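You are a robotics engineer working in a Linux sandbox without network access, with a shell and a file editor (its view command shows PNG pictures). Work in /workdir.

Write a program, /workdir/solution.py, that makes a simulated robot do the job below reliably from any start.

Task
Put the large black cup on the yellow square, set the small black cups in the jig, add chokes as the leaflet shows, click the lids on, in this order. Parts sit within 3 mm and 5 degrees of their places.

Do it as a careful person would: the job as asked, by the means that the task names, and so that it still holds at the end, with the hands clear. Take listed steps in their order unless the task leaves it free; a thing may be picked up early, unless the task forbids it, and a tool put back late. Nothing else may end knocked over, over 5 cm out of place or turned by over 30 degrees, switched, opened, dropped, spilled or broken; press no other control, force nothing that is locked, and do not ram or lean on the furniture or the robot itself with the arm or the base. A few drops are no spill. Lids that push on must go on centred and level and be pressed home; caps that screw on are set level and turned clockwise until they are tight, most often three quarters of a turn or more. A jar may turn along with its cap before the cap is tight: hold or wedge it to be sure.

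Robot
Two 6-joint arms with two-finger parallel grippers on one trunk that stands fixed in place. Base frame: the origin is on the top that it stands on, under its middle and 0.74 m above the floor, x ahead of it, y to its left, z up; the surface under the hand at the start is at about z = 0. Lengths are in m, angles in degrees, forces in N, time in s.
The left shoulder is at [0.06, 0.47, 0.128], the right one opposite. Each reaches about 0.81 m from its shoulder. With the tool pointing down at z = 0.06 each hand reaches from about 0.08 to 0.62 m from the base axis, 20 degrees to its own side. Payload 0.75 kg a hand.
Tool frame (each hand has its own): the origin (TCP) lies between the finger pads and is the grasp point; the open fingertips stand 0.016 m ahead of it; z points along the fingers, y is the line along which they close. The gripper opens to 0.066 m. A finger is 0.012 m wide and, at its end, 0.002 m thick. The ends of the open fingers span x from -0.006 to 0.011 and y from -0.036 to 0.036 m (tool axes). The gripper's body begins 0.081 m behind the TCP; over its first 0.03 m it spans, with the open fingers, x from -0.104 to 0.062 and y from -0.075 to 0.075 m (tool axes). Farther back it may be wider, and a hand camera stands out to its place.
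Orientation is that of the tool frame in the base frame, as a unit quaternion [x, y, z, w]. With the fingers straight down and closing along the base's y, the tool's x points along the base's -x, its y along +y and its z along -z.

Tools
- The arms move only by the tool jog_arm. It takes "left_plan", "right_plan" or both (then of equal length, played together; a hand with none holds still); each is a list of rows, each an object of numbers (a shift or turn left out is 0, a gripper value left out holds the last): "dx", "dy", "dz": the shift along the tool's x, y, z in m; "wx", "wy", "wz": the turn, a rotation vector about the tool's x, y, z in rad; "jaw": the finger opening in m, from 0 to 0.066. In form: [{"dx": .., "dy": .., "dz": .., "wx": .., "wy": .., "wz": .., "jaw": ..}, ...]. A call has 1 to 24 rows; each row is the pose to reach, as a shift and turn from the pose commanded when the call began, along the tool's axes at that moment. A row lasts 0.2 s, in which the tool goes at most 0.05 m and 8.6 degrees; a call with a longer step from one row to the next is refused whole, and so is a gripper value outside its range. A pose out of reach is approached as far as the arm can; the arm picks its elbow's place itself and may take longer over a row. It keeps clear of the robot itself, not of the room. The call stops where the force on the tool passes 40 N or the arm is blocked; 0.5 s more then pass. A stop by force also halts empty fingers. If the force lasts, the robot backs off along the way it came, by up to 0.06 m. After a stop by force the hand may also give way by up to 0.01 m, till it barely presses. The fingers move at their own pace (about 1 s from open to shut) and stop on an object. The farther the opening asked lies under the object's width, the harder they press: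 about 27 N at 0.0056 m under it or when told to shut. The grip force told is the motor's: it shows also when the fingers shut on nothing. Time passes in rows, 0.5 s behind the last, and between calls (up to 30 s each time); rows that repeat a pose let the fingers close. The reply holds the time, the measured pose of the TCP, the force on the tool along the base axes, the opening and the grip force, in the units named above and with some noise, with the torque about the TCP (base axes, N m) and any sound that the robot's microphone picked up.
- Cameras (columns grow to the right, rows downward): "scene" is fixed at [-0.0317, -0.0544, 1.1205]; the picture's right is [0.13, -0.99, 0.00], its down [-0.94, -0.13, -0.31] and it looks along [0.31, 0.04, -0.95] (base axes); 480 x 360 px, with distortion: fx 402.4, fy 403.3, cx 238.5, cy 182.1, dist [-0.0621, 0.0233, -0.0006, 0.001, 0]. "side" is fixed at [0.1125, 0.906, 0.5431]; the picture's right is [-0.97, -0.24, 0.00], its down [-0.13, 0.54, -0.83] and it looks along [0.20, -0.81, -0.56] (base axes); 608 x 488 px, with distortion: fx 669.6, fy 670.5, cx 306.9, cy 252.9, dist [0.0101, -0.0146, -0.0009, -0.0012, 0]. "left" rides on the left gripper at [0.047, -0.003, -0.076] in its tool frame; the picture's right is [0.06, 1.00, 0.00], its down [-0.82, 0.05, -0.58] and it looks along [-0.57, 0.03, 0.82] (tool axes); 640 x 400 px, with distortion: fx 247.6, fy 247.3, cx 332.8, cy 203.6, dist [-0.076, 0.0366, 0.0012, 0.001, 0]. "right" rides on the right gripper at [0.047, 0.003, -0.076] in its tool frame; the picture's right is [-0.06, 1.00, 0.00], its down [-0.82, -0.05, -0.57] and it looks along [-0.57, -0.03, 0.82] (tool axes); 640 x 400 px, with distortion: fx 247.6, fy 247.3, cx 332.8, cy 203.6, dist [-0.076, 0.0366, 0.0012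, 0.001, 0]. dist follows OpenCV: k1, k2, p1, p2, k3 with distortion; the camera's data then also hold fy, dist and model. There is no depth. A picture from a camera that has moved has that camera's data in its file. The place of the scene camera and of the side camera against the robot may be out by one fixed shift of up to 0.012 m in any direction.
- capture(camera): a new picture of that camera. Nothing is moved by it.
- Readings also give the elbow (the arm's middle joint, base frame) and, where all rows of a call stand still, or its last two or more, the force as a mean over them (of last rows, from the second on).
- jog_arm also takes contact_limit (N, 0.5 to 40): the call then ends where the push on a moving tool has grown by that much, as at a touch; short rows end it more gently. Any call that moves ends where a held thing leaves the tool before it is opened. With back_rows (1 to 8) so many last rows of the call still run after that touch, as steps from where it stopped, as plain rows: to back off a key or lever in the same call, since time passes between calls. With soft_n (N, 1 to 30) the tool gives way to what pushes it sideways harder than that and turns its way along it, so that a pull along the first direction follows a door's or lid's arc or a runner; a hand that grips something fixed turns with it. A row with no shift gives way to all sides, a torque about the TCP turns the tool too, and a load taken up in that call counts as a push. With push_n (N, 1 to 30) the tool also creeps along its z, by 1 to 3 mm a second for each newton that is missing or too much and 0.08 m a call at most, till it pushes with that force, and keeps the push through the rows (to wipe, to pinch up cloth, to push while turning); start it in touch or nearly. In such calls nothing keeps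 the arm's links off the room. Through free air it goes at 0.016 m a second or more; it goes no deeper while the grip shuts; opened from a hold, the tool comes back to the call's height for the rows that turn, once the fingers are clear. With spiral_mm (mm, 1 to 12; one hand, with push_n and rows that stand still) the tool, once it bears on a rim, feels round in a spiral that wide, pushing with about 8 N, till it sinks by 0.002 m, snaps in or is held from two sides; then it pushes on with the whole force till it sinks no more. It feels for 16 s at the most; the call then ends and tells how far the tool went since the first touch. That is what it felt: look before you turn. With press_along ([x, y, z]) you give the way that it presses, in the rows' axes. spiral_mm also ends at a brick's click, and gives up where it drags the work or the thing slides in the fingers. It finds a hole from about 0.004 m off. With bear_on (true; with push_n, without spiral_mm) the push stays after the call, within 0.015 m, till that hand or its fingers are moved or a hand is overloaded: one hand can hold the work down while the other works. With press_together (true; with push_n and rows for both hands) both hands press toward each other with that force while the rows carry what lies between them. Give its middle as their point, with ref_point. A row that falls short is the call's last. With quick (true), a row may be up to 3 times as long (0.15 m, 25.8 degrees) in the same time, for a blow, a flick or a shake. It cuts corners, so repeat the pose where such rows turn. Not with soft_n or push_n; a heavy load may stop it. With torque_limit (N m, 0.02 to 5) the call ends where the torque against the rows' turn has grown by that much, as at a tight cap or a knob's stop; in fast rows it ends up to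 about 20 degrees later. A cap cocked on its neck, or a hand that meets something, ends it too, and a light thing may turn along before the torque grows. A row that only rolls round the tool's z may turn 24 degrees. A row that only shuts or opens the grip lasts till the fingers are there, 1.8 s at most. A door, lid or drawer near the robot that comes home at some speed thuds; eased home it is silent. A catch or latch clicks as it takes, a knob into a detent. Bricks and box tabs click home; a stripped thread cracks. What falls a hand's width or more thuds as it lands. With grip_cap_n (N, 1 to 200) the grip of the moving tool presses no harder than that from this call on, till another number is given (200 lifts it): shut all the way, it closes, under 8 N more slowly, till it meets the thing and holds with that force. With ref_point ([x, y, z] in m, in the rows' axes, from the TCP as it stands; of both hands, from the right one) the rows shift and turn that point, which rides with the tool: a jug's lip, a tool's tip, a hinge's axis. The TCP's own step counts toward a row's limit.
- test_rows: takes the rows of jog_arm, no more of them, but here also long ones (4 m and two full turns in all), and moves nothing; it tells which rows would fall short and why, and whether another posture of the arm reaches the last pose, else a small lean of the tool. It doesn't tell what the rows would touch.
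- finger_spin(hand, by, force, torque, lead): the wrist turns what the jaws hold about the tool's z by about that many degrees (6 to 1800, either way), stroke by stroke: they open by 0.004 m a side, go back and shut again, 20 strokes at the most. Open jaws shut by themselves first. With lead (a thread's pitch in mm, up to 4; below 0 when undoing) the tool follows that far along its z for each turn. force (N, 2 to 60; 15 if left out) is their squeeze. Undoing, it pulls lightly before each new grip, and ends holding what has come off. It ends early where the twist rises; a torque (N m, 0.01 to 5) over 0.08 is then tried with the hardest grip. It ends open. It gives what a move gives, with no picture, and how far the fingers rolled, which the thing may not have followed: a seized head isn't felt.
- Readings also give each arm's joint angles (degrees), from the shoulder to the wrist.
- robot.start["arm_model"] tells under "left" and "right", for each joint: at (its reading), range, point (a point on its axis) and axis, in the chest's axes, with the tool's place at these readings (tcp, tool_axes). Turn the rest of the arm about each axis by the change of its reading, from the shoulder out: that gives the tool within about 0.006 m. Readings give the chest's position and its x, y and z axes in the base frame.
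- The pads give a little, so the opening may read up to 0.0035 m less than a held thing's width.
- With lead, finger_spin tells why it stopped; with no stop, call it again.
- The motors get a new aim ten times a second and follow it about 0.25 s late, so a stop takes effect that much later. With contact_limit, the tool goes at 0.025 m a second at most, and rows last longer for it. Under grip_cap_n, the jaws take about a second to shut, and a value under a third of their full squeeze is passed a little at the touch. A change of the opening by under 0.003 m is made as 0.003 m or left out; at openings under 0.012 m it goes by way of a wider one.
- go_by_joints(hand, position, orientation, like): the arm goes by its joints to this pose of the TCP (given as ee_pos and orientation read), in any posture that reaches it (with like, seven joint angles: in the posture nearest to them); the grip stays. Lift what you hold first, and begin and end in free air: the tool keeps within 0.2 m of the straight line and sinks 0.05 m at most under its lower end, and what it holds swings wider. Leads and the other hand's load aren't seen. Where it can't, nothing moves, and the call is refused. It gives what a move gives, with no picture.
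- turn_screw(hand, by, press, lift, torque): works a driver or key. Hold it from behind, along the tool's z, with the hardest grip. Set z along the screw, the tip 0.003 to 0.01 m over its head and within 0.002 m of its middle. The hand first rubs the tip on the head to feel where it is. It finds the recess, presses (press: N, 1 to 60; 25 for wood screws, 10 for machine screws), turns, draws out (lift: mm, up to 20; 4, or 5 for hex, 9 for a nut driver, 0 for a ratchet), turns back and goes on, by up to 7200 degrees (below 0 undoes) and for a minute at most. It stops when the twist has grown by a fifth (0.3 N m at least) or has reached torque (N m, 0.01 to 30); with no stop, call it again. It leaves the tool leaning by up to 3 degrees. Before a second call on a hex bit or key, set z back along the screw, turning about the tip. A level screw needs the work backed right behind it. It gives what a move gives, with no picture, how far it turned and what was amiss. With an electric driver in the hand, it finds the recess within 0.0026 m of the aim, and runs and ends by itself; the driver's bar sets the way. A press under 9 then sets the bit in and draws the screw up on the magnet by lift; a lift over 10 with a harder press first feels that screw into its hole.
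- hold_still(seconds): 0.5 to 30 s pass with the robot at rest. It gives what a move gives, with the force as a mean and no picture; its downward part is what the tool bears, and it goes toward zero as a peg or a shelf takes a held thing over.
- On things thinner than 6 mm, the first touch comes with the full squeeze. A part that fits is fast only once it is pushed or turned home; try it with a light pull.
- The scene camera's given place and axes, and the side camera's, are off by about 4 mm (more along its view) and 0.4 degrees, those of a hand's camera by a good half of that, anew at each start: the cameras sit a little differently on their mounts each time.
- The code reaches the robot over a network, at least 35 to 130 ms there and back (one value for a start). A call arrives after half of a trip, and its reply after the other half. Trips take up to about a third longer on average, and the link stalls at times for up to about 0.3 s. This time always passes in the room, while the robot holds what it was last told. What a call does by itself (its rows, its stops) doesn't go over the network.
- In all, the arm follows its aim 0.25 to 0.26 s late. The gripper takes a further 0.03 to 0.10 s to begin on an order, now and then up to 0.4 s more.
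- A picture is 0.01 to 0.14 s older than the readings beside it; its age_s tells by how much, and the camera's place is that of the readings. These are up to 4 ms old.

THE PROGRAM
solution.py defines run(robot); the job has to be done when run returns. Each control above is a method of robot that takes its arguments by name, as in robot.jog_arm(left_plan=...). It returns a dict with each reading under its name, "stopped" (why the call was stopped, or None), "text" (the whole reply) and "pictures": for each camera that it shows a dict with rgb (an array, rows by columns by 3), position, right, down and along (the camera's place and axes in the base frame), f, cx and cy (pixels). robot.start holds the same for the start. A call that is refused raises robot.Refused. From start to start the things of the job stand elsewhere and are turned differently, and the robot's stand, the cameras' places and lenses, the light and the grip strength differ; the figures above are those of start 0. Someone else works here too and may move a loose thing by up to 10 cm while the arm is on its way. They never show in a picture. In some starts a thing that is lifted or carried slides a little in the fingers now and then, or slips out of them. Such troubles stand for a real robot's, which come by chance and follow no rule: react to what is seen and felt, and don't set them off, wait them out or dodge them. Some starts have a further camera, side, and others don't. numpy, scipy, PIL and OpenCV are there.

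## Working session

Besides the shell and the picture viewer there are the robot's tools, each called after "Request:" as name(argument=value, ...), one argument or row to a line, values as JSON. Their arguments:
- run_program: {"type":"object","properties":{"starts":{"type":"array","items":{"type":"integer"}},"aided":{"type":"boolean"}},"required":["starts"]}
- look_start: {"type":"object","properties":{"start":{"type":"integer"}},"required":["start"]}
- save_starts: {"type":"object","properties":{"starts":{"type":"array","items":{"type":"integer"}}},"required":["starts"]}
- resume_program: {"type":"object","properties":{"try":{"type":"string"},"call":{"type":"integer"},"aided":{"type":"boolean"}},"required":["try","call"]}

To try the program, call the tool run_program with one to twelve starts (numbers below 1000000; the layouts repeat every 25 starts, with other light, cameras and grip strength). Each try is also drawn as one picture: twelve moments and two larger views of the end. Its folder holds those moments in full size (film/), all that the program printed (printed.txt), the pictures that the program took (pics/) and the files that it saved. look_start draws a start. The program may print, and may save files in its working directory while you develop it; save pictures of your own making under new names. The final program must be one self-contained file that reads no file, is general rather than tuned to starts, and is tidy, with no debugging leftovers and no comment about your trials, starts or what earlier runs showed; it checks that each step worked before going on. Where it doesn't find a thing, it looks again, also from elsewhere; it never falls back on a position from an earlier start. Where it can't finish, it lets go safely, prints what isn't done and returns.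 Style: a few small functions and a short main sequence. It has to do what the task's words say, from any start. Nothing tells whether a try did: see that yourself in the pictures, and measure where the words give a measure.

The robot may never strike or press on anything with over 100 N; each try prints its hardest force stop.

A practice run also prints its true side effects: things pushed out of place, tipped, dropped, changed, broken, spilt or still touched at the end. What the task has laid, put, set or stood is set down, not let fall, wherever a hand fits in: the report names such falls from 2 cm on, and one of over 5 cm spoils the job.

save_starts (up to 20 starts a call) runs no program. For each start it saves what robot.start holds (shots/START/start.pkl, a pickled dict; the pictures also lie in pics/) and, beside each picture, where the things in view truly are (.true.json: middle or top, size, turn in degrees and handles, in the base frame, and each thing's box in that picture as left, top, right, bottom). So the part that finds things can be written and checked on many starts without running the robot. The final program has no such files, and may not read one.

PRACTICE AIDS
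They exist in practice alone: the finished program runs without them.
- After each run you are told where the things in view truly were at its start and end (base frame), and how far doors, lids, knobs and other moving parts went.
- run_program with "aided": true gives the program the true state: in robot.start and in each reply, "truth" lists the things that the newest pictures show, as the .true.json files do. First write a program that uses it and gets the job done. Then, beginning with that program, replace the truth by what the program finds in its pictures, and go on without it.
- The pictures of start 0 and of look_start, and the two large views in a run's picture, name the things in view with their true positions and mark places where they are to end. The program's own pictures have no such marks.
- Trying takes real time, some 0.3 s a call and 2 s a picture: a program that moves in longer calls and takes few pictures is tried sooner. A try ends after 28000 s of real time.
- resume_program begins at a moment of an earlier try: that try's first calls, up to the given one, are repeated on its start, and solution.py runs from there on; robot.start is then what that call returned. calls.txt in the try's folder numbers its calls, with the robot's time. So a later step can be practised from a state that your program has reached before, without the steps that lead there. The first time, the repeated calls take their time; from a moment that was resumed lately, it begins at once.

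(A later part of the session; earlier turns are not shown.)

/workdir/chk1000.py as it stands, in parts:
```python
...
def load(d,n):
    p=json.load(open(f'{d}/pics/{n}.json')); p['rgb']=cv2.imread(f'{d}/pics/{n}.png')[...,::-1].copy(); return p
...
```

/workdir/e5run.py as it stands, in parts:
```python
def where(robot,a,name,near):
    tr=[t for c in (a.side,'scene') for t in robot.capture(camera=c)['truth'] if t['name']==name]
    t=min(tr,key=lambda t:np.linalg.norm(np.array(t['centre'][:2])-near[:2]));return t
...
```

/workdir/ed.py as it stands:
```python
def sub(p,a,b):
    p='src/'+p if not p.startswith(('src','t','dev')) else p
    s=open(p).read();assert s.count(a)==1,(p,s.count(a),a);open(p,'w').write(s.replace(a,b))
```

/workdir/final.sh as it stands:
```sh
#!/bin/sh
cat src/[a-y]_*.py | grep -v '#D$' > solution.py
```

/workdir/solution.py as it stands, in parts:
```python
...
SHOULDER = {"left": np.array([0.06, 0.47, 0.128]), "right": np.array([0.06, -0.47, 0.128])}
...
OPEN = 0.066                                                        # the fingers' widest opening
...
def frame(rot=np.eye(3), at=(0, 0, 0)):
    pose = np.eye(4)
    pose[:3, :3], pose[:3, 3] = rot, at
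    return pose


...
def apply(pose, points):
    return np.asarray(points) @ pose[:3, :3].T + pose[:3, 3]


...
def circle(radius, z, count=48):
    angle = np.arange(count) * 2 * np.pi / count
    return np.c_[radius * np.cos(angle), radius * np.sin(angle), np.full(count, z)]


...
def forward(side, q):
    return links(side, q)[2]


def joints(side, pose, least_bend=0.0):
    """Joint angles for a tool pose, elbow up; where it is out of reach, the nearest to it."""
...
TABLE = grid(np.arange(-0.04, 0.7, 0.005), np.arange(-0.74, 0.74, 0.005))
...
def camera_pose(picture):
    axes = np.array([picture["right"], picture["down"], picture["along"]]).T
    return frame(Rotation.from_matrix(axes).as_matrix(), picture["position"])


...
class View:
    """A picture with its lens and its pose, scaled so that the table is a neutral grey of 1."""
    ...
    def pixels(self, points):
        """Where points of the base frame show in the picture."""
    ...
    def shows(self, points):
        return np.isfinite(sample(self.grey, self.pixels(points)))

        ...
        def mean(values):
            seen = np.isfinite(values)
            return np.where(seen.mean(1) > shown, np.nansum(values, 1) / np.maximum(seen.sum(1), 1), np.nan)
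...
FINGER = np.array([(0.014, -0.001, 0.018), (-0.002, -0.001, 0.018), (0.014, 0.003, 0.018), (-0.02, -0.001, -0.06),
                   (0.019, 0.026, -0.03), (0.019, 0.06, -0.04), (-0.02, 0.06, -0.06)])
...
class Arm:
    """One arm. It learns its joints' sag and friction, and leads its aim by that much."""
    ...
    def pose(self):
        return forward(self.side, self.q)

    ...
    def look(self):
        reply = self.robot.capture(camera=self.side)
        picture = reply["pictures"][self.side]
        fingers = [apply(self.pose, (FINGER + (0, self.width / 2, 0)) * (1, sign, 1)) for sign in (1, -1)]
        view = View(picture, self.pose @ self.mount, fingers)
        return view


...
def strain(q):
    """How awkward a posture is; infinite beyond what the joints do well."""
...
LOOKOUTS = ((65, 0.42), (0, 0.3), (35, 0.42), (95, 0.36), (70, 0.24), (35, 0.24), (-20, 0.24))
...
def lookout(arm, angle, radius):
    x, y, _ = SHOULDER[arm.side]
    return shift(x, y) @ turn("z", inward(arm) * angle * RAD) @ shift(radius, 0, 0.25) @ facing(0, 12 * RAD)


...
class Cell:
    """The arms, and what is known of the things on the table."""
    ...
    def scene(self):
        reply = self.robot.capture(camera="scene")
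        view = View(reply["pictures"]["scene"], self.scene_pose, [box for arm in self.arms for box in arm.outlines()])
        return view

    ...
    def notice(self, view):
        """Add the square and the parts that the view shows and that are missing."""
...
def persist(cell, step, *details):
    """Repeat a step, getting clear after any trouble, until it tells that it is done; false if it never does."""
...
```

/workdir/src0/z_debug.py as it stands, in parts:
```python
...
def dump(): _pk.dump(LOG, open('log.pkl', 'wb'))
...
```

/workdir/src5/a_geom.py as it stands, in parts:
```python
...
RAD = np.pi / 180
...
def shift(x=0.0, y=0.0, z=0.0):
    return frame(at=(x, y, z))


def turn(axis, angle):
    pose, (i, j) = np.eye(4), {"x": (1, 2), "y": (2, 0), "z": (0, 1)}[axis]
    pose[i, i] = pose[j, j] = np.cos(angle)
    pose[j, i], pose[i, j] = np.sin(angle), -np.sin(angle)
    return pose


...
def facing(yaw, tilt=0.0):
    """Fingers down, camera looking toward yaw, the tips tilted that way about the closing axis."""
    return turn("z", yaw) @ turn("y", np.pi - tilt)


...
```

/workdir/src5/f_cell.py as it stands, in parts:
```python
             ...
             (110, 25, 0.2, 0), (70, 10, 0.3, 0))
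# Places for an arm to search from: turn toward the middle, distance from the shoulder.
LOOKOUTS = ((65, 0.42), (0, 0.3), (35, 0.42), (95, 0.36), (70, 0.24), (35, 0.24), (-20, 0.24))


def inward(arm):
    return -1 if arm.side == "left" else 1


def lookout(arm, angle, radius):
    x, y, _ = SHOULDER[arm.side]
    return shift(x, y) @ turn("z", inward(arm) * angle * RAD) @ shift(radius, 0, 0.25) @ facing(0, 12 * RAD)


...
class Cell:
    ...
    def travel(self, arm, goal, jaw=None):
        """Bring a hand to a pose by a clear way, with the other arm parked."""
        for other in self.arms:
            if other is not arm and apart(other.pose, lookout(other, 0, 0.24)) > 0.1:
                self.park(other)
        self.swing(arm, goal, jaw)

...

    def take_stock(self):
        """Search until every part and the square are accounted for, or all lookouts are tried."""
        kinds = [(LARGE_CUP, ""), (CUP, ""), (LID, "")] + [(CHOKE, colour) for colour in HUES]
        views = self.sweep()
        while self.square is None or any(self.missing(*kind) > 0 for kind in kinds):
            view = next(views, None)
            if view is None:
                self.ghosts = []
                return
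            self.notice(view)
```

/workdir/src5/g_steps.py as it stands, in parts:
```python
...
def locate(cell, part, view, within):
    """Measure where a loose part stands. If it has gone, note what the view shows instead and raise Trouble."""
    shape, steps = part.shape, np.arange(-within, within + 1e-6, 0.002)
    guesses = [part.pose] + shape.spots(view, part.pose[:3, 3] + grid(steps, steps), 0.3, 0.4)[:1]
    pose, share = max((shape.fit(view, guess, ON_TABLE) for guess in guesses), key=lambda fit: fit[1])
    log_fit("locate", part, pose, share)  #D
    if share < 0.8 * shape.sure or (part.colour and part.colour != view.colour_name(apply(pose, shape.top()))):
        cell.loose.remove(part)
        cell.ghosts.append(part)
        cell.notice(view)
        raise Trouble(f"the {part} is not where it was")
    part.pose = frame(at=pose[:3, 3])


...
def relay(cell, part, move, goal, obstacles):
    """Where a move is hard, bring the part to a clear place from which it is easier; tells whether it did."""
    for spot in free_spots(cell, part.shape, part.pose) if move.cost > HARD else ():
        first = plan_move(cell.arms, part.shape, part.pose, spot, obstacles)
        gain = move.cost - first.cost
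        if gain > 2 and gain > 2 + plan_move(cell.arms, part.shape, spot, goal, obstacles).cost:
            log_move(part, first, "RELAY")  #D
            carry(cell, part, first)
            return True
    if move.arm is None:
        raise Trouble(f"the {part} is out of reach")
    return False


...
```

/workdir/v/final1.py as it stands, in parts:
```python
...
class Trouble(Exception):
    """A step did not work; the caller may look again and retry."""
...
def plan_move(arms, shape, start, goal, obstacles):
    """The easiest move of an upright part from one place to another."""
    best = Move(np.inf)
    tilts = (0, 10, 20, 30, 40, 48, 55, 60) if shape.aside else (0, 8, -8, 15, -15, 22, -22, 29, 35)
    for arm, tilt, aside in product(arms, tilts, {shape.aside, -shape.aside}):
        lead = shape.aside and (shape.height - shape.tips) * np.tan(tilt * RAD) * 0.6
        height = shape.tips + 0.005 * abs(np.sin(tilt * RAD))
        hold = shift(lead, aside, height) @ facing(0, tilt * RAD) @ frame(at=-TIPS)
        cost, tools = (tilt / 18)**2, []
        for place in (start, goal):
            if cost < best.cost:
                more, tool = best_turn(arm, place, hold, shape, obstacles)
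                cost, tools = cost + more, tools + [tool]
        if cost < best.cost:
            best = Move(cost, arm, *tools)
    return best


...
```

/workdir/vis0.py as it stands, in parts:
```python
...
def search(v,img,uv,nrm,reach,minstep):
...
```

```bash
cd /workdir && cat > cover.py <<'E'
import pickle,sys,numpy as np,cv2,json,glob
import solution as S
from solution import *
st=pickle.load(open('shots/0/start.pkl','rb'))
class R: start=st
arms=[Arm(R,s) for s in SHOULDER]
def view_at(arm,tool):
    q=joints(arm.side,tool); pose=forward(arm.side,q)
    p=dict(st['pictures'][arm.side]); p['rgb']=np.full_like(p['rgb'],128)
    f=[apply(pose,(FINGER+(0,OPEN/2,0))*(1,s,1)) for s in (1,-1)]
    return View(p,pose@arm.mount,f),q
def covered(v):
    eye=v.pose[:3,3]
    ok=(np.linalg.norm(TABLE-eye,axis=1)<1.9*eye[2])&v.shows(TABLE)
    pts=np.vstack([circle(0.033,0,8),circle(0.033,0.036,8)])
    return ok&(v.shows(TABLE[:,None]+pts).mean(1)>0.85)
def parts():
    out=[]
    for f in glob.glob('shots/*/pics/000_*.true.json'):
        t=json.load(open(f)); t=t if isinstance(t,list) else t.get('things',t)
        for e in t:
            if any(k in e['name'] for k in('cup','choke','lid')): out.append(e.get('centre') or e.get('middle'))
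    return np.unique(np.round(np.array(out),3),axis=0)
def draw(cnt,name):
    n=len(np.arange(-0.04,0.7,0.005)); im=cnt.reshape(-1,n).T[::-1,::-1]
    im=np.stack([np.where(im==0,40,np.clip(80+50*im,0,255))]*3,-1).astype(np.uint8); im[...,2][im[...,0]==40]=160
    im=cv2.resize(im,None,fx=4,fy=4,interpolation=0)
    px=lambda x,y:(int((0.735-y)/0.005*4),int((0.695-x)/0.005*4))
    for x,y,z in parts(): cv2.circle(im,px(x,y),2,(0,200,0),-1)
    for s in SHOULDER.values(): cv2.circle(im,px(*s[:2]),int(0.105/0.005*4),(255,0,0),2)
    cv2.imwrite(name,im)
if __name__=='__main__':
    cnt=np.zeros(len(TABLE),int)
    for (l),arm in product(LOOKOUTS,arms):
        v,q=view_at(arm,lookout(arm,*l)); cnt+=covered(v); print(arm.side,l,np.degrees(q).round(),round(strain(q),2))
    draw(cnt,'v/cover.png')
E
python cover.py
```

```text
left (65, 0.42) [-65.  15.  71.   0.  82.   0.] 0.0
right (65, 0.42) [65. 15. 71. -0. 82. -0.] 0.0
left (0, 0.3) [ 0. -8. 95.  0. 81.  0.] 0.0
right (0, 0.3) [ 0. -8. 95.  0. 81.  0.] 0.0
left (35, 0.42) [-35.  15.  71.  -0.  82.   0.] 0.0
right (35, 0.42) [35. 15. 71.  0. 82. -0.] 0.0
left (95, 0.36) [-95.   4.  84.  -0.  80.  -0.] 0.0
right (95, 0.36) [95.  4. 84.  0. 80.  0.] 0.0
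left (70, 0.24) [-70. -19. 104.   0.  83.   0.] 0.0
right (70, 0.24) [ 70. -19. 104.  -0.  83.  -0.] 0.0
left (35, 0.24) [-35. -19. 104.  -0.  83.   0.] 0.0
right (35, 0.24) [ 35. -19. 104.   0.  83.  -0.] 0.0
left (-20, 0.24) [ 20. -19. 104.   0.  83.  -0.] 0.0
right (-20, 0.24) [-20. -19. 104.  -0.  83.   0.] 0.0
```

View /workdir/v/cover.png

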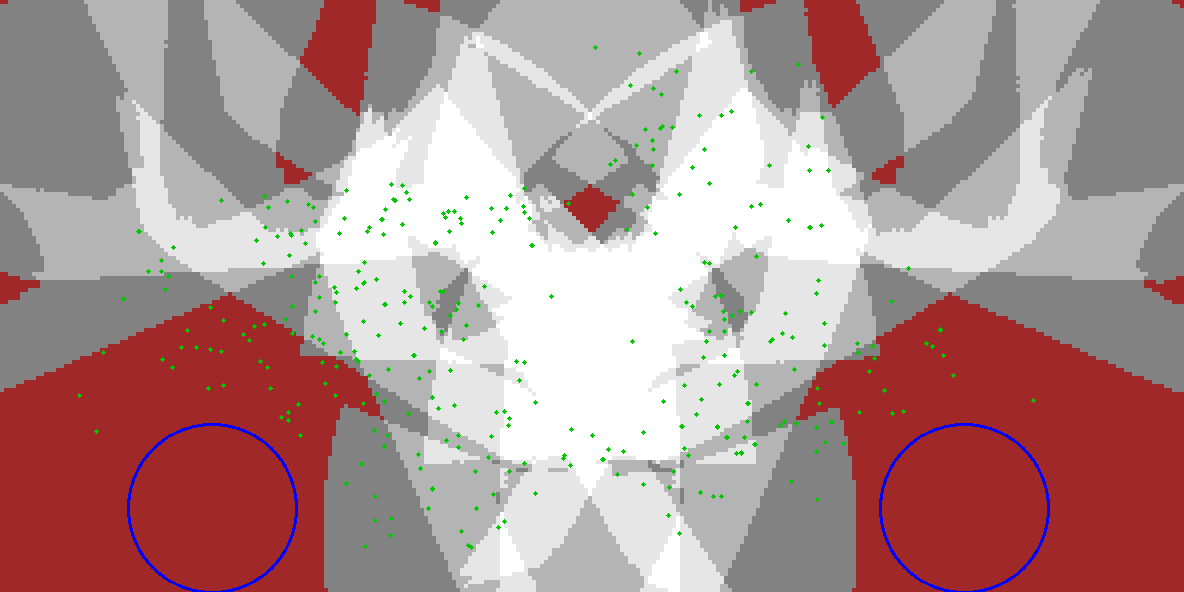

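```bash
cd /workdir && cat > cover2.py <<'E'
from cover import *
def lk(arm,angle,radius,tilt,spin=0):
    x,y,_=SHOULDER[arm.side]
    return shift(x,y)@turn('z',inward(arm)*angle*RAD)@shift(radius,0,0.25)@facing(inward(arm)*spin*RAD,tilt*RAD)
want=(TABLE[:,0]<0.62)&(TABLE[:,0]>-0.02)&(abs(TABLE[:,1])<0.68)
for s in SHOULDER.values(): want&=np.linalg.norm(TABLE[:,:2]-s[:2],axis=1)>0.125
want&=np.linalg.norm(TABLE[:,:2],axis=1)>0.07
if __name__=='__main__':
    C={}
    for l in product(range(-30,101,15),(0.24,0.3,0.36,0.42),(12,0,-10,-20),(0,)):
        c=np.zeros(len(TABLE),int); ok=True
        for arm in arms:
            v,q=view_at(arm,lk(arm,*l))
            if strain(q)>1 or abs(q[4])>112*RAD: ok=False;break
            c+=covered(v)
        if ok: C[l]=c
    print(len(C))
    pickle.dump(C,open('v/C.pkl','wb'))
    cnt=np.zeros(len(TABLE),int)
    for k in range(9):
        gain=lambda l:((np.minimum(cnt+C[l],2)**0.3-np.minimum(cnt,2)**0.3)[want]).sum()
        l=max(C,key=gain); cnt+=C[l]
        print(l,(cnt[want]==0).mean().round(3),(cnt[want]<2).mean().round(3),np.degrees(joints('left',lk(arms[0],*l))).round())
    draw(cnt,'v/cover.png')
E
time python cover2.py
```

```text
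117
(45, 0.24, -10, 0) 0.589 0.918 [-45.  -5.  92.   0. 103.   0.]
(15, 0.24, -20, 0) 0.316 0.818 [-15.   2.  88.   0. 111.   0.]
(-15, 0.24, -20, 0) 0.174 0.682 [ 15.   2.  88.  -0. 111.  -0.]
(75, 0.24, -10, 0) 0.058 0.459 [-75.  -5.  92.  -0. 103.  -0.]
(30, 0.24, -20, 0) 0.049 0.284 [-30.   2.  88.   0. 111.  -0.]
(0, 0.24, -20, 0) 0.049 0.147 [  0.   2.  88.   0. 111.   0.]
(90, 0.36, -10, 0) 0.028 0.107 [-90.  18.  66.   0. 105.  -0.]
(-30, 0.24, -20, 0) 0.02 0.054 [ 30.   2.  88.  -0. 111.   0.]
(90, 0.36, -10, 0) 0.02 0.039 [-90.  18.  66.   0. 105.  -0.]
real	0m27.328s
user	0m25.861s
sys	0m1.593s
```

```bash
cd /workdir && cat > cover3.py <<'E'
from cover2 import *
def total(L,draw_to=None):
    cnt=np.zeros(len(TABLE),int)
    for l in L:
        for arm in arms:
            v,q=view_at(arm,lk(arm,*l)); cnt+=covered(v)
        print(l,np.degrees(q).round(),round(strain(q),2),(cnt[want]==0).mean().round(3),(cnt[want]<2).mean().round(3))
    if draw_to: draw(cnt,draw_to)
total([(65,0.42,12),(15,0.24,-20),(35,0.42,12),(75,0.24,-15),(95,0.36,0),(45,0.24,-20),(0,0.3,12),(-20,0.24,-20)],'v/cover.png')
E
python cover3.py; cat > leaf.py <<'E'
import pickle,json,numpy as np,cv2
import solution as S
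tiles=[]
for k in range(25):
    st=pickle.load(open(f'shots/{k}/start.pkl','rb')); best=None
    for cam,p in st['pictures'].items():
        t=json.load(open(f'shots/{k}/pics/000_{cam}.true.json')); t=t if isinstance(t,list) else t.get('things',t)
        t=[e for e in t if e['name']=='leaflet']
        if not t: continue
        c=np.array(t[0].get('centre') or t[0].get('middle')); yaw=np.radians(t[0].get('turn',t[0].get('turned',-90))+90)
        pose=S.frame(at=(c[0],c[1],0))@S.turn('z',yaw)@S.shift(-S.LEAFLET_DEPTH/2)
        a,u=np.meshgrid(np.linspace(1.05,-1.05,256),np.linspace(1.03,-0.03,200))
        pts=S.apply(pose,np.stack([u*S.LEAFLET_DEPTH,a*S.LEAFLET_HALF,u*S.LEAFLET_HEIGHT],-1))
        v=S.View(p,S.camera_pose(p)); px=v.pixels(pts).astype(np.float32)
        im=cv2.remap(p['rgb'],px[...,0],px[...,1],cv2.INTER_CUBIC)
        white=(im.min(2)>150).mean(); sharp=cv2.Laplacian(cv2.cvtColor(im,cv2.COLOR_RGB2GRAY),cv2.CV_32F).std()
        sc=white**3*sharp
        if best is None or sc>best[0]: best=(sc,im,cam)
    im=best[1][...,::-1].copy(); cv2.putText(im,f'{k}',(2,14),0,0.5,(0,0,255),2); tiles.append(im)
cv2.imwrite('v/leaf.png',np.vstack([np.hstack(tiles[i:i+5]) for i in range(0,25,5)]))
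E
head -c 500 shots/0/pics/000_scene.true.json; python leaf.py
```

```text
(65, 0.42, 12) [65. 15. 71. -0. 82. -0.] 0.0 0.719 0.891
(15, 0.24, -20) [ 15.   2.  88.  -0. 111.  -0.] 0.0 0.39 0.851
(35, 0.42, 12) [35. 15. 71.  0. 82. -0.] 0.0 0.358 0.756
(75, 0.24, -15) [ 75.  -2.  90.  -0. 107.  -0.] 0.0 0.263 0.552
(95, 0.36, 0) [95. 11. 74. -0. 94.  0.] 0.0 0.244 0.496
(45, 0.24, -20) [ 45.   2.  88.  -0. 111.  -0.] 0.0 0.168 0.382
(0, 0.3, 12) [ 0. -8. 95.  0. 81.  0.] 0.0 0.11 0.307
(-20, 0.24, -20) [-20.   2.  88.   0. 111.   0.] 0.0 0.031 0.2
{"time_s": 0.0, "things": [{"name": "large black cup", "centre": [0.419, -0.251, 0.063], "size": [0.13, 0.13, 0.125], "yaw": 44.0, "tilt": 0, "foot_top_z": [0.0, 0.125], "box": [305, 159, 334, 184]}, {"name": "yellow square", "top": [0.396, -0.38, 0.0], "size": [0.18, 0.18], "yaw": -90.0}, {"name": "small black cup", "centre": [0.308, 0.164, 0.018], "size": [0.052, 0.052, 0.036], "yaw": 111.0, "tilt": 0, "foot_top_z": [0.0, 0.036], "box": [168, 174, 187, 195]}, {"name": "red choke", "centre": [0
```

View /workdir/v/cover.png

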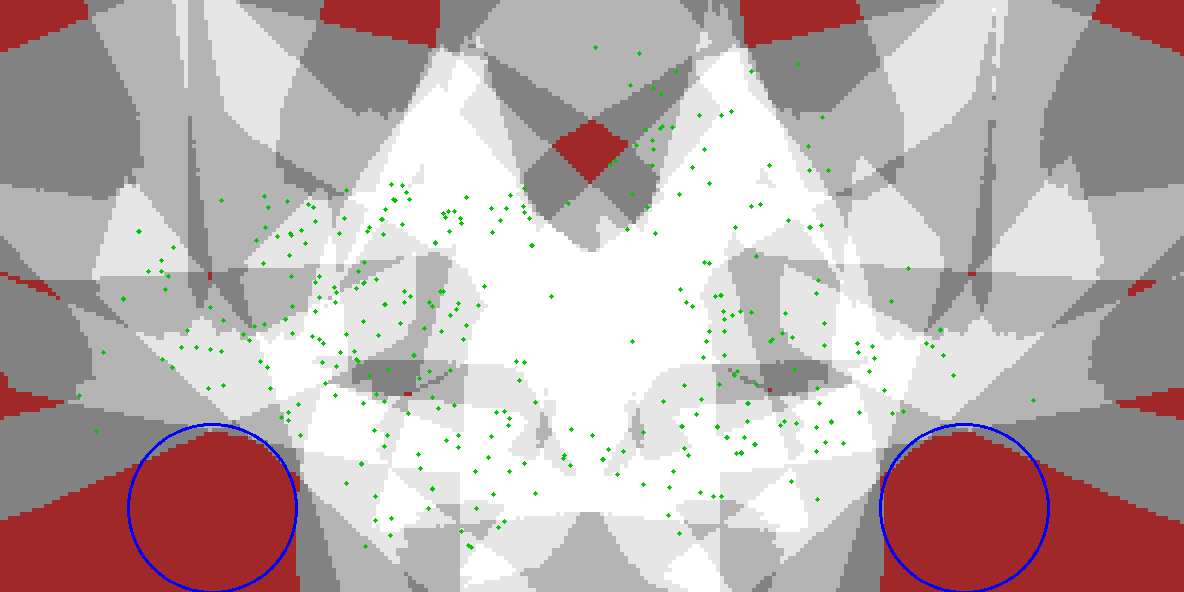

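View /workdir/v/leaf.png

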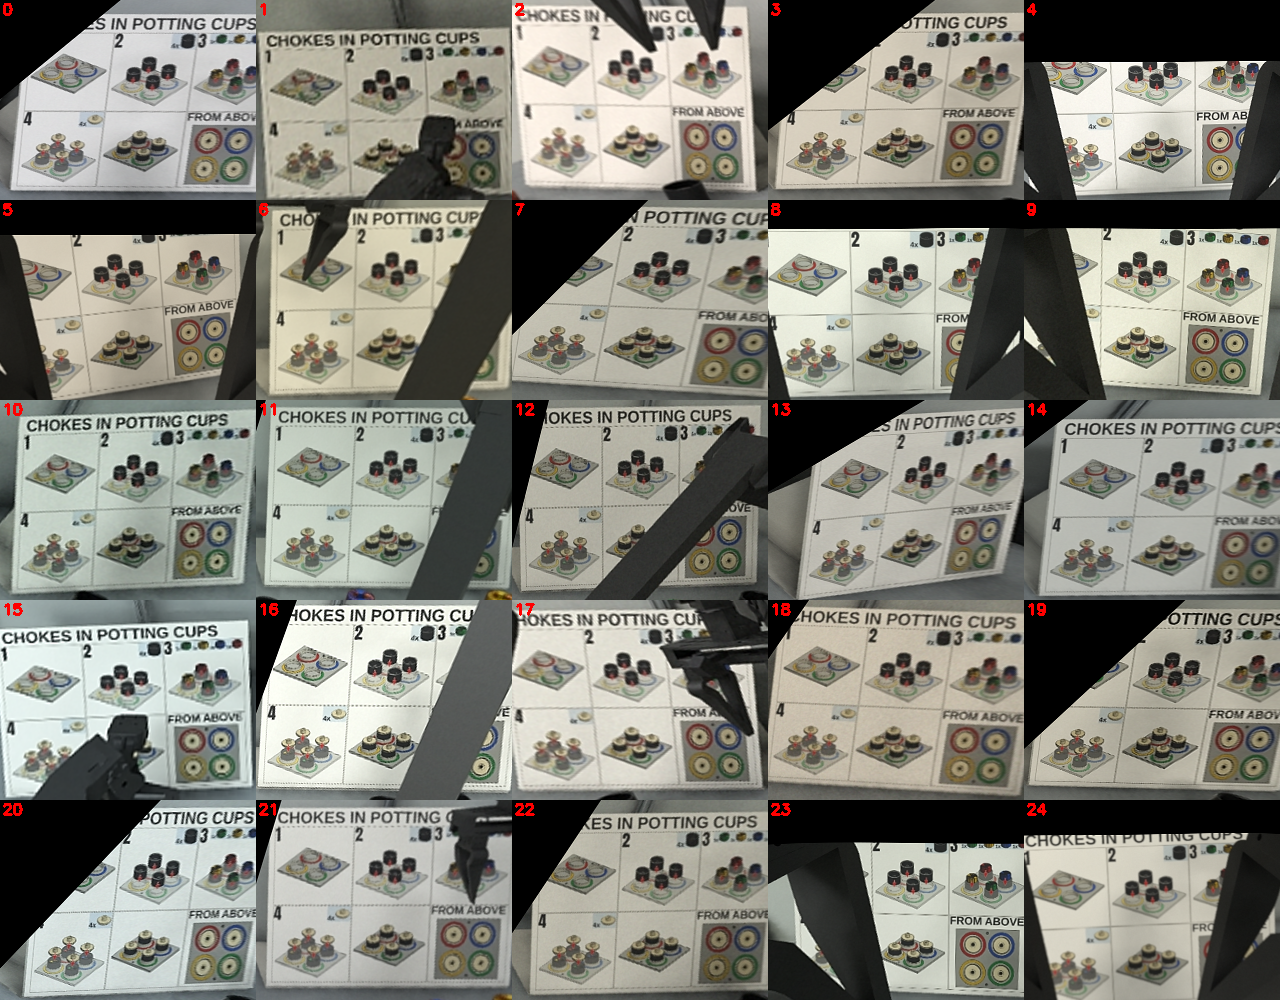

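```bash
cd /workdir && cat > cover3.py <<'E'
from cover2 import *
P=parts()
idx=[np.argmin(np.linalg.norm(TABLE[:,:2]-p[:2],axis=1)) for p in P]
def total(L,draw_to=None):
    cnt=np.zeros(len(TABLE),int)
    for l in L:
        for arm in arms:
            v,q=view_at(arm,lk(arm,*l)); cnt+=covered(v)
    print(L,(cnt[want]==0).mean().round(3),(cnt[want]<2).mean().round(3),(cnt[idx]==0).sum(),(cnt[idx]<2).sum())
    if draw_to: draw(cnt,draw_to)
for a in (35,45,50):
  for b in (-20,-30,-35):
    total([(65,0.42,12),(15,0.24,-20),(a,0.42,12),(75,0.24,-15),(95,0.36,0),(45,0.24,-20),(0,0.3,12),(b,0.24,-20)])
E
python cover3.py; grep -n "lookout\|LOOKOUTS\|ghosts" src/*.py
```

```text
[(65, 0.42, 12), (15, 0.24, -20), (35, 0.42, 12), (75, 0.24, -15), (95, 0.36, 0), (45, 0.24, -20), (0, 0.3, 12), (-20, 0.24, -20)] 0.031 0.2 0 15
[(65, 0.42, 12), (15, 0.24, -20), (35, 0.42, 12), (75, 0.24, -15), (95, 0.36, 0), (45, 0.24, -20), (0, 0.3, 12), (-30, 0.24, -20)] 0.034 0.231 0 19
[(65, 0.42, 12), (15, 0.24, -20), (35, 0.42, 12), (75, 0.24, -15), (95, 0.36, 0), (45, 0.24, -20), (0, 0.3, 12), (-35, 0.24, -20)] 0.049 0.235 0 19
[(65, 0.42, 12), (15, 0.24, -20), (45, 0.42, 12), (75, 0.24, -15), (95, 0.36, 0), (45, 0.24, -20), (0, 0.3, 12), (-20, 0.24, -20)] 0.026 0.171 0 8
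[(65, 0.42, 12), (15, 0.24, -20), (45, 0.42, 12), (75, 0.24, -15), (95, 0.36, 0), (45, 0.24, -20), (0, 0.3, 12), (-30, 0.24, -20)] 0.029 0.202 0 12
[(65, 0.42, 12), (15, 0.24, -20), (45, 0.42, 12), (75, 0.24, -15), (95, 0.36, 0), (45, 0.24, -20), (0, 0.3, 12), (-35, 0.24, -20)] 0.044 0.205 0 12
[(65, 0.42, 12), (15, 0.24, -20), (50, 0.42, 12), (75, 0.24, -15), (95, 0.36, 0), (45, 0.24, -20), (0, 0.3, 12), (-20, 0.24, -20)] 0.026 0.192 0 13
[(65, 0.42, 12), (15, 0.24, -20), (50, 0.42, 12), (75, 0.24, -15), (95, 0.36, 0), (45, 0.24, -20), (0, 0.3, 12), (-30, 0.24, -20)] 0.029 0.223 0 17
[(65, 0.42, 12), (15, 0.24, -20), (50, 0.42, 12), (75, 0.24, -15), (95, 0.36, 0), (45, 0.24, -20), (0, 0.3, 12), (-35, 0.24, -20)] 0.044 0.227 0 17
src/f_cell.py:9:LOOKOUTS = ((65, 0.42), (0, 0.3), (35, 0.42), (95, 0.36), (70, 0.24), (35, 0.24), (-20, 0.24))
src/f_cell.py:16:def lookout(arm, angle, radius):
src/f_cell.py:37:        self.ghosts = []                                # parts that a close look did not confirm
src/f_cell.py:58:            if other is not arm and apart(other.pose, lookout(other, 0, 0.24)) > 0.1:
src/f_cell.py:71:        self.swing(arm, lookout(arm, 0, 0.24))
src/f_cell.py:93:        for (angle, radius), arm in product(LOOKOUTS, self.arms):
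src/f_cell.py:94:            self.travel(arm, lookout(arm, angle, radius), OPEN)
src/f_cell.py:154:        ghosts = sum(ghost.shape is part.shape and apart(ghost.pose, part.pose) < 0.02 for ghost in self.ghosts)
src/f_cell.py:155:        if on_leaflet or ghosts > 1 or (on_square and part.colour == "yellow"):
src/f_cell.py:178:        """Search until every part and the square are accounted for, or all lookouts are tried."""
src/f_cell.py:184:                self.ghosts = []
src/g_steps.py:22:        cell.ghosts.append(part)
```

```bash
cd /workdir && python - <<'E'
from ed import sub
sub('f_cell.py','''# Places for an arm to search from: turn toward the middle, distance from the shoulder.
LOOKOUTS = ((65, 0.42), (0, 0.3), (35, 0.42), (95, 0.36), (70, 0.24), (35, 0.24), (-20, 0.24))
''','''# Places for an arm to search from: turn toward the middle, distance from the shoulder, tilt.
# Tilted back, the hand's camera sees the table round that arm's own foot.
LOOKOUTS = ((65, 0.42, 12), (15, 0.24, -20), (45, 0.42, 12), (75, 0.24, -15),
            (95, 0.36, 0), (45, 0.24, -20), (0, 0.3, 12), (-20, 0.24, -20))
PARKED = (0, 0.24, 12)
''')
sub('f_cell.py','def lookout(arm, angle, radius):','def lookout(arm, angle, radius, tilt):')
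sub('f_cell.py','facing(0, 12 * RAD)','facing(0, tilt * RAD)')
sub('f_cell.py','lookout(other, 0, 0.24)','lookout(other, *PARKED)')
sub('f_cell.py','lookout(arm, 0, 0.24)','lookout(arm, *PARKED)')
sub('f_cell.py','''        for (angle, radius), arm in product(LOOKOUTS, self.arms):
            self.travel(arm, lookout(arm, angle, radius), OPEN)''','''        for place, arm in product(LOOKOUTS, self.arms):
            self.travel(arm, lookout(arm, *place), OPEN)''')
sub('f_cell.py','# parts that a close look did not confirm','# parts that were seen, but could not be taken there')
sub('f_cell.py','''    def take_stock(self):''','''    def strike_off(self, part):
        """Count a loose part as missing again; after the second time, its place is passed over in the search."""
        self.loose.remove(part)
        self.ghosts.append(part)

    def take_stock(self):''')
sub('g_steps.py','''        cell.loose.remove(part)
        cell.ghosts.append(part)
''','''        cell.strike_off(part)
''')
sub('g_steps.py','''    if move.arm is None:
        raise Trouble(f"the {part} is out of reach")''','''    if move.arm is None:
        cell.strike_off(part)
        raise Trouble(f"the {part} is out of reach")''')
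E
./final.sh && diff v/final1.py solution.py; grep -n "#D" src/d_arm.py src/f_cell.py | grep -n "view\|record"
```

```text
781,782c781,785
< # Places for an arm to search from: turn toward the middle, distance from the shoulder.
< LOOKOUTS = ((65, 0.42), (0, 0.3), (35, 0.42), (95, 0.36), (70, 0.24), (35, 0.24), (-20, 0.24))
---
> # Places for an arm to search from: turn toward the middle, distance from the shoulder, tilt.
> # Tilted back, the hand's camera sees the table round that arm's own foot.
> LOOKOUTS = ((65, 0.42, 12), (15, 0.24, -20), (45, 0.42, 12), (75, 0.24, -15),
>             (95, 0.36, 0), (45, 0.24, -20), (0, 0.3, 12), (-20, 0.24, -20))
> PARKED = (0, 0.24, 12)
789c792
< def lookout(arm, angle, radius):
---
> def lookout(arm, angle, radius, tilt):
791c794
<     return shift(x, y) @ turn("z", inward(arm) * angle * RAD) @ shift(radius, 0, 0.25) @ facing(0, 12 * RAD)
---
>     return shift(x, y) @ turn("z", inward(arm) * angle * RAD) @ shift(radius, 0, 0.25) @ facing(0, tilt * RAD)
810c813
<         self.ghosts = []                                # parts that a close look did not confirm
---
>         self.ghosts = []                                # parts that were seen, but could not be taken there
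831c834
<             if other is not arm and apart(other.pose, lookout(other, 0, 0.24)) > 0.1:
---
>             if other is not arm and apart(other.pose, lookout(other, *PARKED)) > 0.1:
844c847
<         self.swing(arm, lookout(arm, 0, 0.24))
---
>         self.swing(arm, lookout(arm, *PARKED))
865,866c868,869
<         for (angle, radius), arm in product(LOOKOUTS, self.arms):
<             self.travel(arm, lookout(arm, angle, radius), OPEN)
---
>         for place, arm in product(LOOKOUTS, self.arms):
>             self.travel(arm, lookout(arm, *place), OPEN)
943a947,951
>     def strike_off(self, part):
>         """Count a loose part as missing again; after the second time, its place is passed over in the search."""
>         self.loose.remove(part)
>         self.ghosts.append(part)
> 
973,974c981
<         cell.loose.remove(part)
<         cell.ghosts.append(part)
---
>         cell.strike_off(part)
1129a1137
>         cell.strike_off(part)
2:src/d_arm.py:107:            record("jog", self)  #D
5:src/d_arm.py:200:        record("look", self, view, truth=reply.get("truth"))  #D
6:src/f_cell.py:90:        record("scene", self.arms[0], view, hidden=[box for arm in self.arms for box in arm.outlines()], truth=reply.get("truth"))  #D
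```

```bash
cd /workdir && cp solution.py v/final2.py && cat >> solution.py <<'E'


def run(robot):
    import json
    cell = Cell(robot)
    persist(cell, get_bearings)
    out = []
    cell.notice(cell.scene())
    known = list(cell.loose)
    for place, arm in product(LOOKOUTS, cell.arms):
        cell.loose = list(known)
        cell.travel(arm, lookout(arm, *place), OPEN)
        view = arm.look()
        cell.loose = []
        cell.notice(view)
        out.append([arm.side, place, [[str(p), *p.pose[:2, 3].round(4).tolist()] for p in cell.loose]])
    json.dump(out, open("found.json", "w"))
    cell.loose = list(known)
    persist(cell, clear_hands)
E
```

```text
(no output)
```

Request:
run_program(
  starts=[1000,1101,1505,2818],
  aided=true,
)

```text
start 1000: the program ran to its end; ended at 219 s after 86 calls; force stops 0; side effects: none; picture: runs/031_start1000/film.png
truly, at the start (base frame, m): large black cup middle [0.419, -0.251, 0.063], turned 44.0 degrees; yellow square top [0.396, -0.38, 0.0], turned -90.0 degrees; small black cup middle [0.308, 0.164, 0.018], turned 111.0 degrees; red choke middle [0.213, 0.456, 0.011], turned 98.0 degrees; small black cup middle [0.137, 0.255, 0.018], turned -170.0 degrees; blue choke middle [0.464, 0.246, 0.011], turned -92.0 degrees; small black cup middle [0.134, -0.121, 0.018], turned -160.0 degrees; yellow choke middle [0.18, 0.104, 0.011], turned -144.0 degrees; small black cup middle [0.342, 0.34, 0.018], turned -46.0 degrees; green choke middle [0.035, 0.112, 0.011], turned 83.0 degrees; cream lid middle [0.168, -0.246, 0.012], turned -180.0 degrees; cream lid middle [0.452, -0.057, 0.012], turned -148.0 degrees; cream lid middle [0.251, -0.446, 0.012], turned 66.0 degrees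; cream lid middle [0.262, -0.356, 0.012], turned -32.0 degrees; leaflet middle [0.62, 0.116, 0.133], turned -91.0 degrees; masking tape middle [0.606, -0.47, 0.013], turned -90.0 degrees
truly, at the end (base frame, m): large black cup middle [0.419, -0.251, 0.063], turned 44.0 degrees; yellow square top [0.396, -0.38, 0.0], turned -90.0 degrees; small black cup middle [0.308, 0.164, 0.018], turned 111.0 degrees; red choke middle [0.213, 0.456, 0.011], turned 98.0 degrees; small black cup middle [0.137, 0.255, 0.018], turned -170.0 degrees; blue choke middle [0.464, 0.246, 0.011], turned -92.0 degrees; small black cup middle [0.134, -0.121, 0.018], turned -160.0 degrees; yellow choke middle [0.18, 0.104, 0.011], turned -144.0 degrees; small black cup middle [0.342, 0.34, 0.018], turned -46.0 degrees; green choke middle [0.035, 0.112, 0.011], turned 83.0 degrees; cream lid middle [0.168, -0.246, 0.012], turned -180.0 degrees; cream lid middle [0.452, -0.057, 0.012], turned -148.0 degrees; cream lid middle [0.251, -0.446, 0.012], turned 66.0 degrees; cream lid middle [0.262, -0.356, 0.012], turned -32.0 degrees; masking tape middle [0.606, -0.47, 0.013], turned -90.0 degrees

start 1101: the program ran to its end; ended at 217 s after 89 calls; force stops 0; side effects: none; picture: runs/031_start1101/film.png
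truly, at the start (base frame, m): large black cup middle [0.628, -0.064, 0.063], turned 157.0 degrees; yellow square top [0.396, -0.28, 0.0], turned -90.0 degrees; small black cup middle [0.403, 0.372, 0.018], turned 80.0 degrees; red choke middle [0.237, 0.315, 0.011], turned -50.0 degrees; small black cup middle [0.091, 0.302, 0.018], turned 121.0 degrees; blue choke middle [0.445, 0.243, 0.011], turned -106.0 degrees; small black cup middle [0.321, 0.581, 0.018], turned -115.0 degrees; yellow choke middle [0.251, 0.218, 0.011], turned -138.0 degrees; small black cup middle [0.151, 0.162, 0.018], turned 90.0 degrees; green choke middle [0.243, 0.41, 0.011], turned -125.0 degrees; cream lid middle [0.359, -0.4, 0.012], turned -96.0 degrees; cream lid middle [0.122, 0.031, 0.012], turned 141.0 degrees; cream lid middle [0.191, -0.199, 0.012], turned 174.0 degrees; cream lid middle [0.367, -0.145, 0.012], turned -21.0 degrees; leaflet middle [0.599, 0.33, 0.133], turned -89.0 degrees; masking tape middle [0.606, -0.37, 0.013], turned -90.0 degrees
truly, at the end (base frame, m): large black cup middle [0.628, -0.064, 0.063], turned 157.0 degrees; yellow square top [0.396, -0.28, 0.0], turned -90.0 degrees; small black cup middle [0.403, 0.372, 0.018], turned 80.0 degrees; red choke middle [0.237, 0.315, 0.011], turned -50.0 degrees; small black cup middle [0.091, 0.302, 0.018], turned 121.0 degrees; blue choke middle [0.445, 0.243, 0.011], turned -106.0 degrees; small black cup middle [0.321, 0.581, 0.018], turned -115.0 degrees; yellow choke middle [0.251, 0.218, 0.011], turned -138.0 degrees; small black cup middle [0.151, 0.162, 0.018], turned 90.0 degrees; green choke middle [0.243, 0.41, 0.011], turned -125.0 degrees; cream lid middle [0.359, -0.4, 0.012], turned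 -96.0 degrees; cream lid middle [0.122, 0.031, 0.012], turned 141.0 degrees; cream lid middle [0.191, -0.199, 0.012], turned 174.0 degrees; cream lid middle [0.367, -0.145, 0.012], turned -21.0 degrees; leaflet middle [0.599, 0.33, 0.133], turned -89.0 degrees; masking tape middle [0.606, -0.37, 0.013], turned -90.0 degrees

start 1505: the program ran to its end; ended at 218 s after 89 calls; force stops 0; side effects: none; picture: runs/031_start1505/film.png
truly, at the start (base frame, m): large black cup middle [0.577, -0.092, 0.063], turned 96.0 degrees; yellow square top [0.396, -0.33, 0.0], turned -90.0 degrees; small black cup middle [0.025, 0.247, 0.018], turned -46.0 degrees; red choke middle [0.336, 0.317, 0.011], turned -41.0 degrees; small black cup middle [0.15, -0.005, 0.018], turned 79.0 degrees; blue choke middle [0.394, 0.414, 0.011], turned 100.0 degrees; small black cup middle [0.312, 0.194, 0.018], turned -89.0 degrees; yellow choke middle [0.311, 0.472, 0.011], turned -178.0 degrees; small black cup middle [0.43, 0.174, 0.018], turned -30.0 degrees; green choke middle [0.105, 0.141, 0.011], turned -94.0 degrees; cream lid middle [0.225, -0.183, 0.012], turned -80.0 degrees; cream lid middle [0.305, -0.169, 0.012], turned 4.0 degrees; cream lid middle [0.128, -0.192, 0.012], turned -161.0 degrees; cream lid middle [0.488, -0.227, 0.012], turned 151.0 degrees; leaflet middle [0.607, 0.254, 0.133], turned -83.0 degrees
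truly, at the end (base frame, m): large black cup middle [0.577, -0.092, 0.063], turned 96.0 degrees; yellow square top [0.396, -0.33, 0.0], turned -90.0 degrees; small black cup middle [0.025, 0.247, 0.018], turned -46.0 degrees; red choke middle [0.336, 0.317, 0.011], turned -41.0 degrees; small black cup middle [0.15, -0.005, 0.018], turned 79.0 degrees; blue choke middle [0.394, 0.414, 0.011], turned 100.0 degrees; small black cup middle [0.312, 0.194, 0.018], turned -89.0 degrees; yellow choke middle [0.311, 0.472, 0.011], turned -178.0 degrees; small black cup middle [0.43, 0.174, 0.018], turned -30.0 degrees; green choke middle [0.105, 0.141, 0.011], turned -94.0 degrees; cream lid middle [0.225, -0.183, 0.012], turned -80.0 degrees; cream lid middle [0.305, -0.169, 0.012], turned 4.0 degrees; cream lid middle [0.128, -0.192, 0.012], turned -161.0 degrees; cream lid middle [0.488, -0.227, 0.012], turned 151.0 degrees; masking tape middle [0.606, -0.42, 0.013], turned -90.0 degrees; leaflet middle [0.607, 0.254, 0.133], turned -83.0 degrees

start 2818: the program ran to its end; ended at 205 s after 83 calls; force stops 0; side effects: none; picture: runs/031_start2818/film.png
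truly, at the start (base frame, m): large black cup middle [0.584, -0.082, 0.063], turned -44.0 degrees; yellow square top [0.396, -0.23, 0.0], turned -90.0 degrees; small black cup middle [0.173, 0.383, 0.018], turned -157.0 degrees; red choke middle [0.201, 0.635, 0.011], turned -172.0 degrees; small black cup middle [0.01, 0.145, 0.018], turned -133.0 degrees; blue choke middle [0.296, 0.378, 0.011], turned 171.0 degrees; small black cup middle [0.355, 0.287, 0.018], turned 85.0 degrees; yellow choke middle [0.282, 0.501, 0.011], turned -11.0 degrees; small black cup middle [0.268, -0.056, 0.018], turned -147.0 degrees; green choke middle [0.276, 0.262, 0.011], turned 103.0 degrees; cream lid middle [0.248, -0.144, 0.012], turned -159.0 degrees; cream lid middle [0.106, -0.107, 0.012], turned 162.0 degrees; cream lid middle [0.16, -0.285, 0.012], turned -156.0 degrees; cream lid middle [0.408, -0.049, 0.012], turned -67.0 degrees; leaflet middle [0.607, 0.367, 0.133], turned -95.0 degrees; masking tape middle [0.606, -0.32, 0.013], turned -90.0 degrees
truly, at the end (base frame, m): large black cup middle [0.584, -0.082, 0.063], turned -44.0 degrees; yellow square top [0.396, -0.23, 0.0], turned -90.0 degrees; small black cup middle [0.173, 0.383, 0.018], turned -157.0 degrees; red choke middle [0.201, 0.635, 0.011], turned -172.0 degrees; small black cup middle [0.01, 0.145, 0.018], turned -133.0 degrees; blue choke middle [0.296, 0.378, 0.011], turned 171.0 degrees; small black cup middle [0.355, 0.287, 0.018], turned 85.0 degrees; yellow choke middle [0.282, 0.501, 0.011], turned -11.0 degrees; small black cup middle [0.268, -0.056, 0.018], turned -147.0 degrees; green choke middle [0.276, 0.262, 0.011], turned 103.0 degrees; cream lid middle [0.248, -0.144, 0.012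], turned -159.0 degrees; cream lid middle [0.106, -0.107, 0.012], turned 162.0 degrees; cream lid middle [0.16, -0.285, 0.012], turned -156.0 degrees; cream lid middle [0.408, -0.049, 0.012], turned -67.0 degrees; leaflet middle [0.607, 0.367, 0.133], turned -95.0 degrees; masking tape middle [0.606, -0.32, 0.013], turned -90.0 degrees
```

```bash
cd /workdir && ./final.sh && cat > evfound.py <<'E'
import json,glob,sys,numpy as np
N={'large cup':'large black cup','small cup':'small black cup','lid':'cream lid'}
for d in sorted(glob.glob(f'runs/{sys.argv[1]}_*')):
    k=int(d.split('start')[1])%25; T={}
    for f in glob.glob(f'shots/{k}/pics/000_*.true.json')+glob.glob(f'shots/{k+25}/pics/000_*.true.json'):
        for e in json.load(open(f))['things']:
            if any(w in e['name'] for w in('cup','choke','lid')): T[(e['name'],*e['centre'][:2])]=[]
    ghosts=[]
    for side,place,found in json.load(open(d+'/found.json')):
        for n,x,y in found:
            c=[(np.hypot(t[1]-x,t[2]-y),t) for t in T if t[0]==N.get(n,n)]
            dist,t=min(c) if c else (9,None)
            if dist<0.03: T[t].append(round(dist*1000))
            else: ghosts.append((side,place,n,x,y))
    print(d); 
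    for t,v in T.items(): print('  ',t,v)
    print('  ghosts',ghosts)
E
python evfound.py 031
```

```text
runs/031_start1000
   ('large black cup', 0.419, -0.251) [3, 2]
   ('small black cup', 0.308, 0.164) [7, 3, 4]
   ('red choke', 0.213, 0.456) [4, 4, 4]
   ('small black cup', 0.137, 0.255) [5, 5]
   ('blue choke', 0.464, 0.246) [7, 5, 6, 6, 5]
   ('small black cup', 0.134, -0.121) [5, 5]
   ('yellow choke', 0.18, 0.104) [4, 8, 4, 4, 5]
   ('small black cup', 0.342, 0.341) [8, 5, 3, 4]
   ('green choke', 0.035, 0.112) [8, 7, 6, 8]
   ('cream lid', 0.168, -0.246) [2, 5, 4]
   ('cream lid', 0.452, -0.056) [4, 5, 5, 4]
   ('cream lid', 0.251, -0.445) [3, 2]
   ('cream lid', 0.262, -0.356) [5, 2, 4, 2]
  ghosts [('left', [65, 0.42, 12], 'yellow choke', 0.3131, -0.2981), ('right', [65, 0.42, 12], 'small cup', 0.3234, 0.293), ('right', [75, 0.24, -15], 'small cup', 0.1302, 0.2072), ('right', [75, 0.24, -15], 'small cup', 0.2861, 0.123), ('right', [95, 0.36, 0], 'small cup', 0.121, 0.2135)]
runs/031_start1101
   ('large black cup', 0.628, -0.064) [3, 10]
   ('small black cup', 0.403, 0.372) [3, 6, 4]
   ('red choke', 0.237, 0.315) [6, 2, 4, 3, 2]
   ('small black cup', 0.091, 0.302) [4]
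   ('blue choke', 0.445, 0.243) [8, 3, 4, 5, 1]
   ('small black cup', 0.321, 0.581) []
   ('yellow choke', 0.251, 0.218) [4]
   ('small black cup', 0.151, 0.162) [1, 1, 5, 6]
   ('green choke', 0.243, 0.41) [4, 5, 5, 3]
   ('cream lid', 0.359, -0.4) [2, 4, 3]
   ('cream lid', 0.122, 0.031) [2, 3, 2, 6, 1]
   ('cream lid', 0.191, -0.199) [4, 4]
   ('cream lid', 0.367, -0.145) [1, 1, 1, 6, 4]
   ('small black cup', 0.322, 0.581) [8, 5]
   ('yellow choke', 0.251, 0.217) [8, 1]
   ('cream lid', 0.191, -0.2) [7, 3]
  ghosts [('right', [65, 0.42, 12], 'small cup', 0.3904, 0.3185), ('right', [75, 0.24, -15], 'small cup', 0.1018, 0.2434), ('right', [95, 0.36, 0], 'small cup', 0.0915, 0.2549)]
runs/031_start1505
   ('large black cup', 0.577, -0.092) [2]
   ('small black cup', 0.025, 0.247) [9, 6, 4]
   ('red choke', 0.336, 0.317) [5, 3, 3, 3, 3]
   ('small black cup', 0.15, -0.005) [3, 2]
   ('blue choke', 0.394, 0.414) [4, 4, 4]
   ('small black cup', 0.312, 0.194) []
   ('yellow choke', 0.311, 0.472) [4, 5, 4]
   ('small black cup', 0.43, 0.174) [3, 5, 3, 2, 2]
   ('green choke', 0.105, 0.141) [1, 1, 4, 2, 3]
   ('cream lid', 0.225, -0.183) [1, 2, 1]
   ('cream lid', 0.305, -0.169) [1, 2, 2]
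   ('cream lid', 0.128, -0.192) [2, 1]
   ('cream lid', 0.488, -0.227) [2, 3, 3, 2, 4]
   ('small black cup', 0.312, 0.195) [5, 1]
   ('cream lid', 0.129, -0.192) [1, 1]
  ghosts [('right', [65, 0.42, 12], 'small cup', 0.4042, 0.1437), ('right', [75, 0.24, -15], 'small cup', 0.3971, 0.1343), ('right', [75, 0.24, -15], 'small cup', 0.03, 0.1989), ('right', [75, 0.24, -15], 'small cup', 0.2894, 0.1494), ('right', [95, 0.36, 0], 'small cup', 0.0229, 0.2078)]
runs/031_start2818
   ('large black cup', 0.584, -0.082) [16, 17]
   ('small black cup', 0.173, 0.383) [12, 12]
   ('red choke', 0.201, 0.635) [9, 9]
   ('small black cup', 0.01, 0.145) [13]
   ('blue choke', 0.296, 0.378) [12, 13, 12]
   ('small black cup', 0.355, 0.287) [11, 13, 14, 14]
   ('yellow choke', 0.282, 0.501) [11, 11, 11]
   ('small black cup', 0.268, -0.056) [12, 10, 16, 13, 15]
   ('green choke', 0.276, 0.262) [10, 13, 12]
   ('cream lid', 0.248, -0.144) [14, 14, 12, 14, 9]
   ('cream lid', 0.106, -0.107) [14, 11, 14, 13]
   ('cream lid', 0.16, -0.285) [6, 15, 11, 14, 9]
   ('cream lid', 0.408, -0.049) [13, 10, 15, 14, 14, 10]
  ghosts [('right', [65, 0.42, 12], 'small cup', 0.3498, 0.243), ('right', [95, 0.36, 0], 'small cup', 0.1692, 0.3331)]
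```

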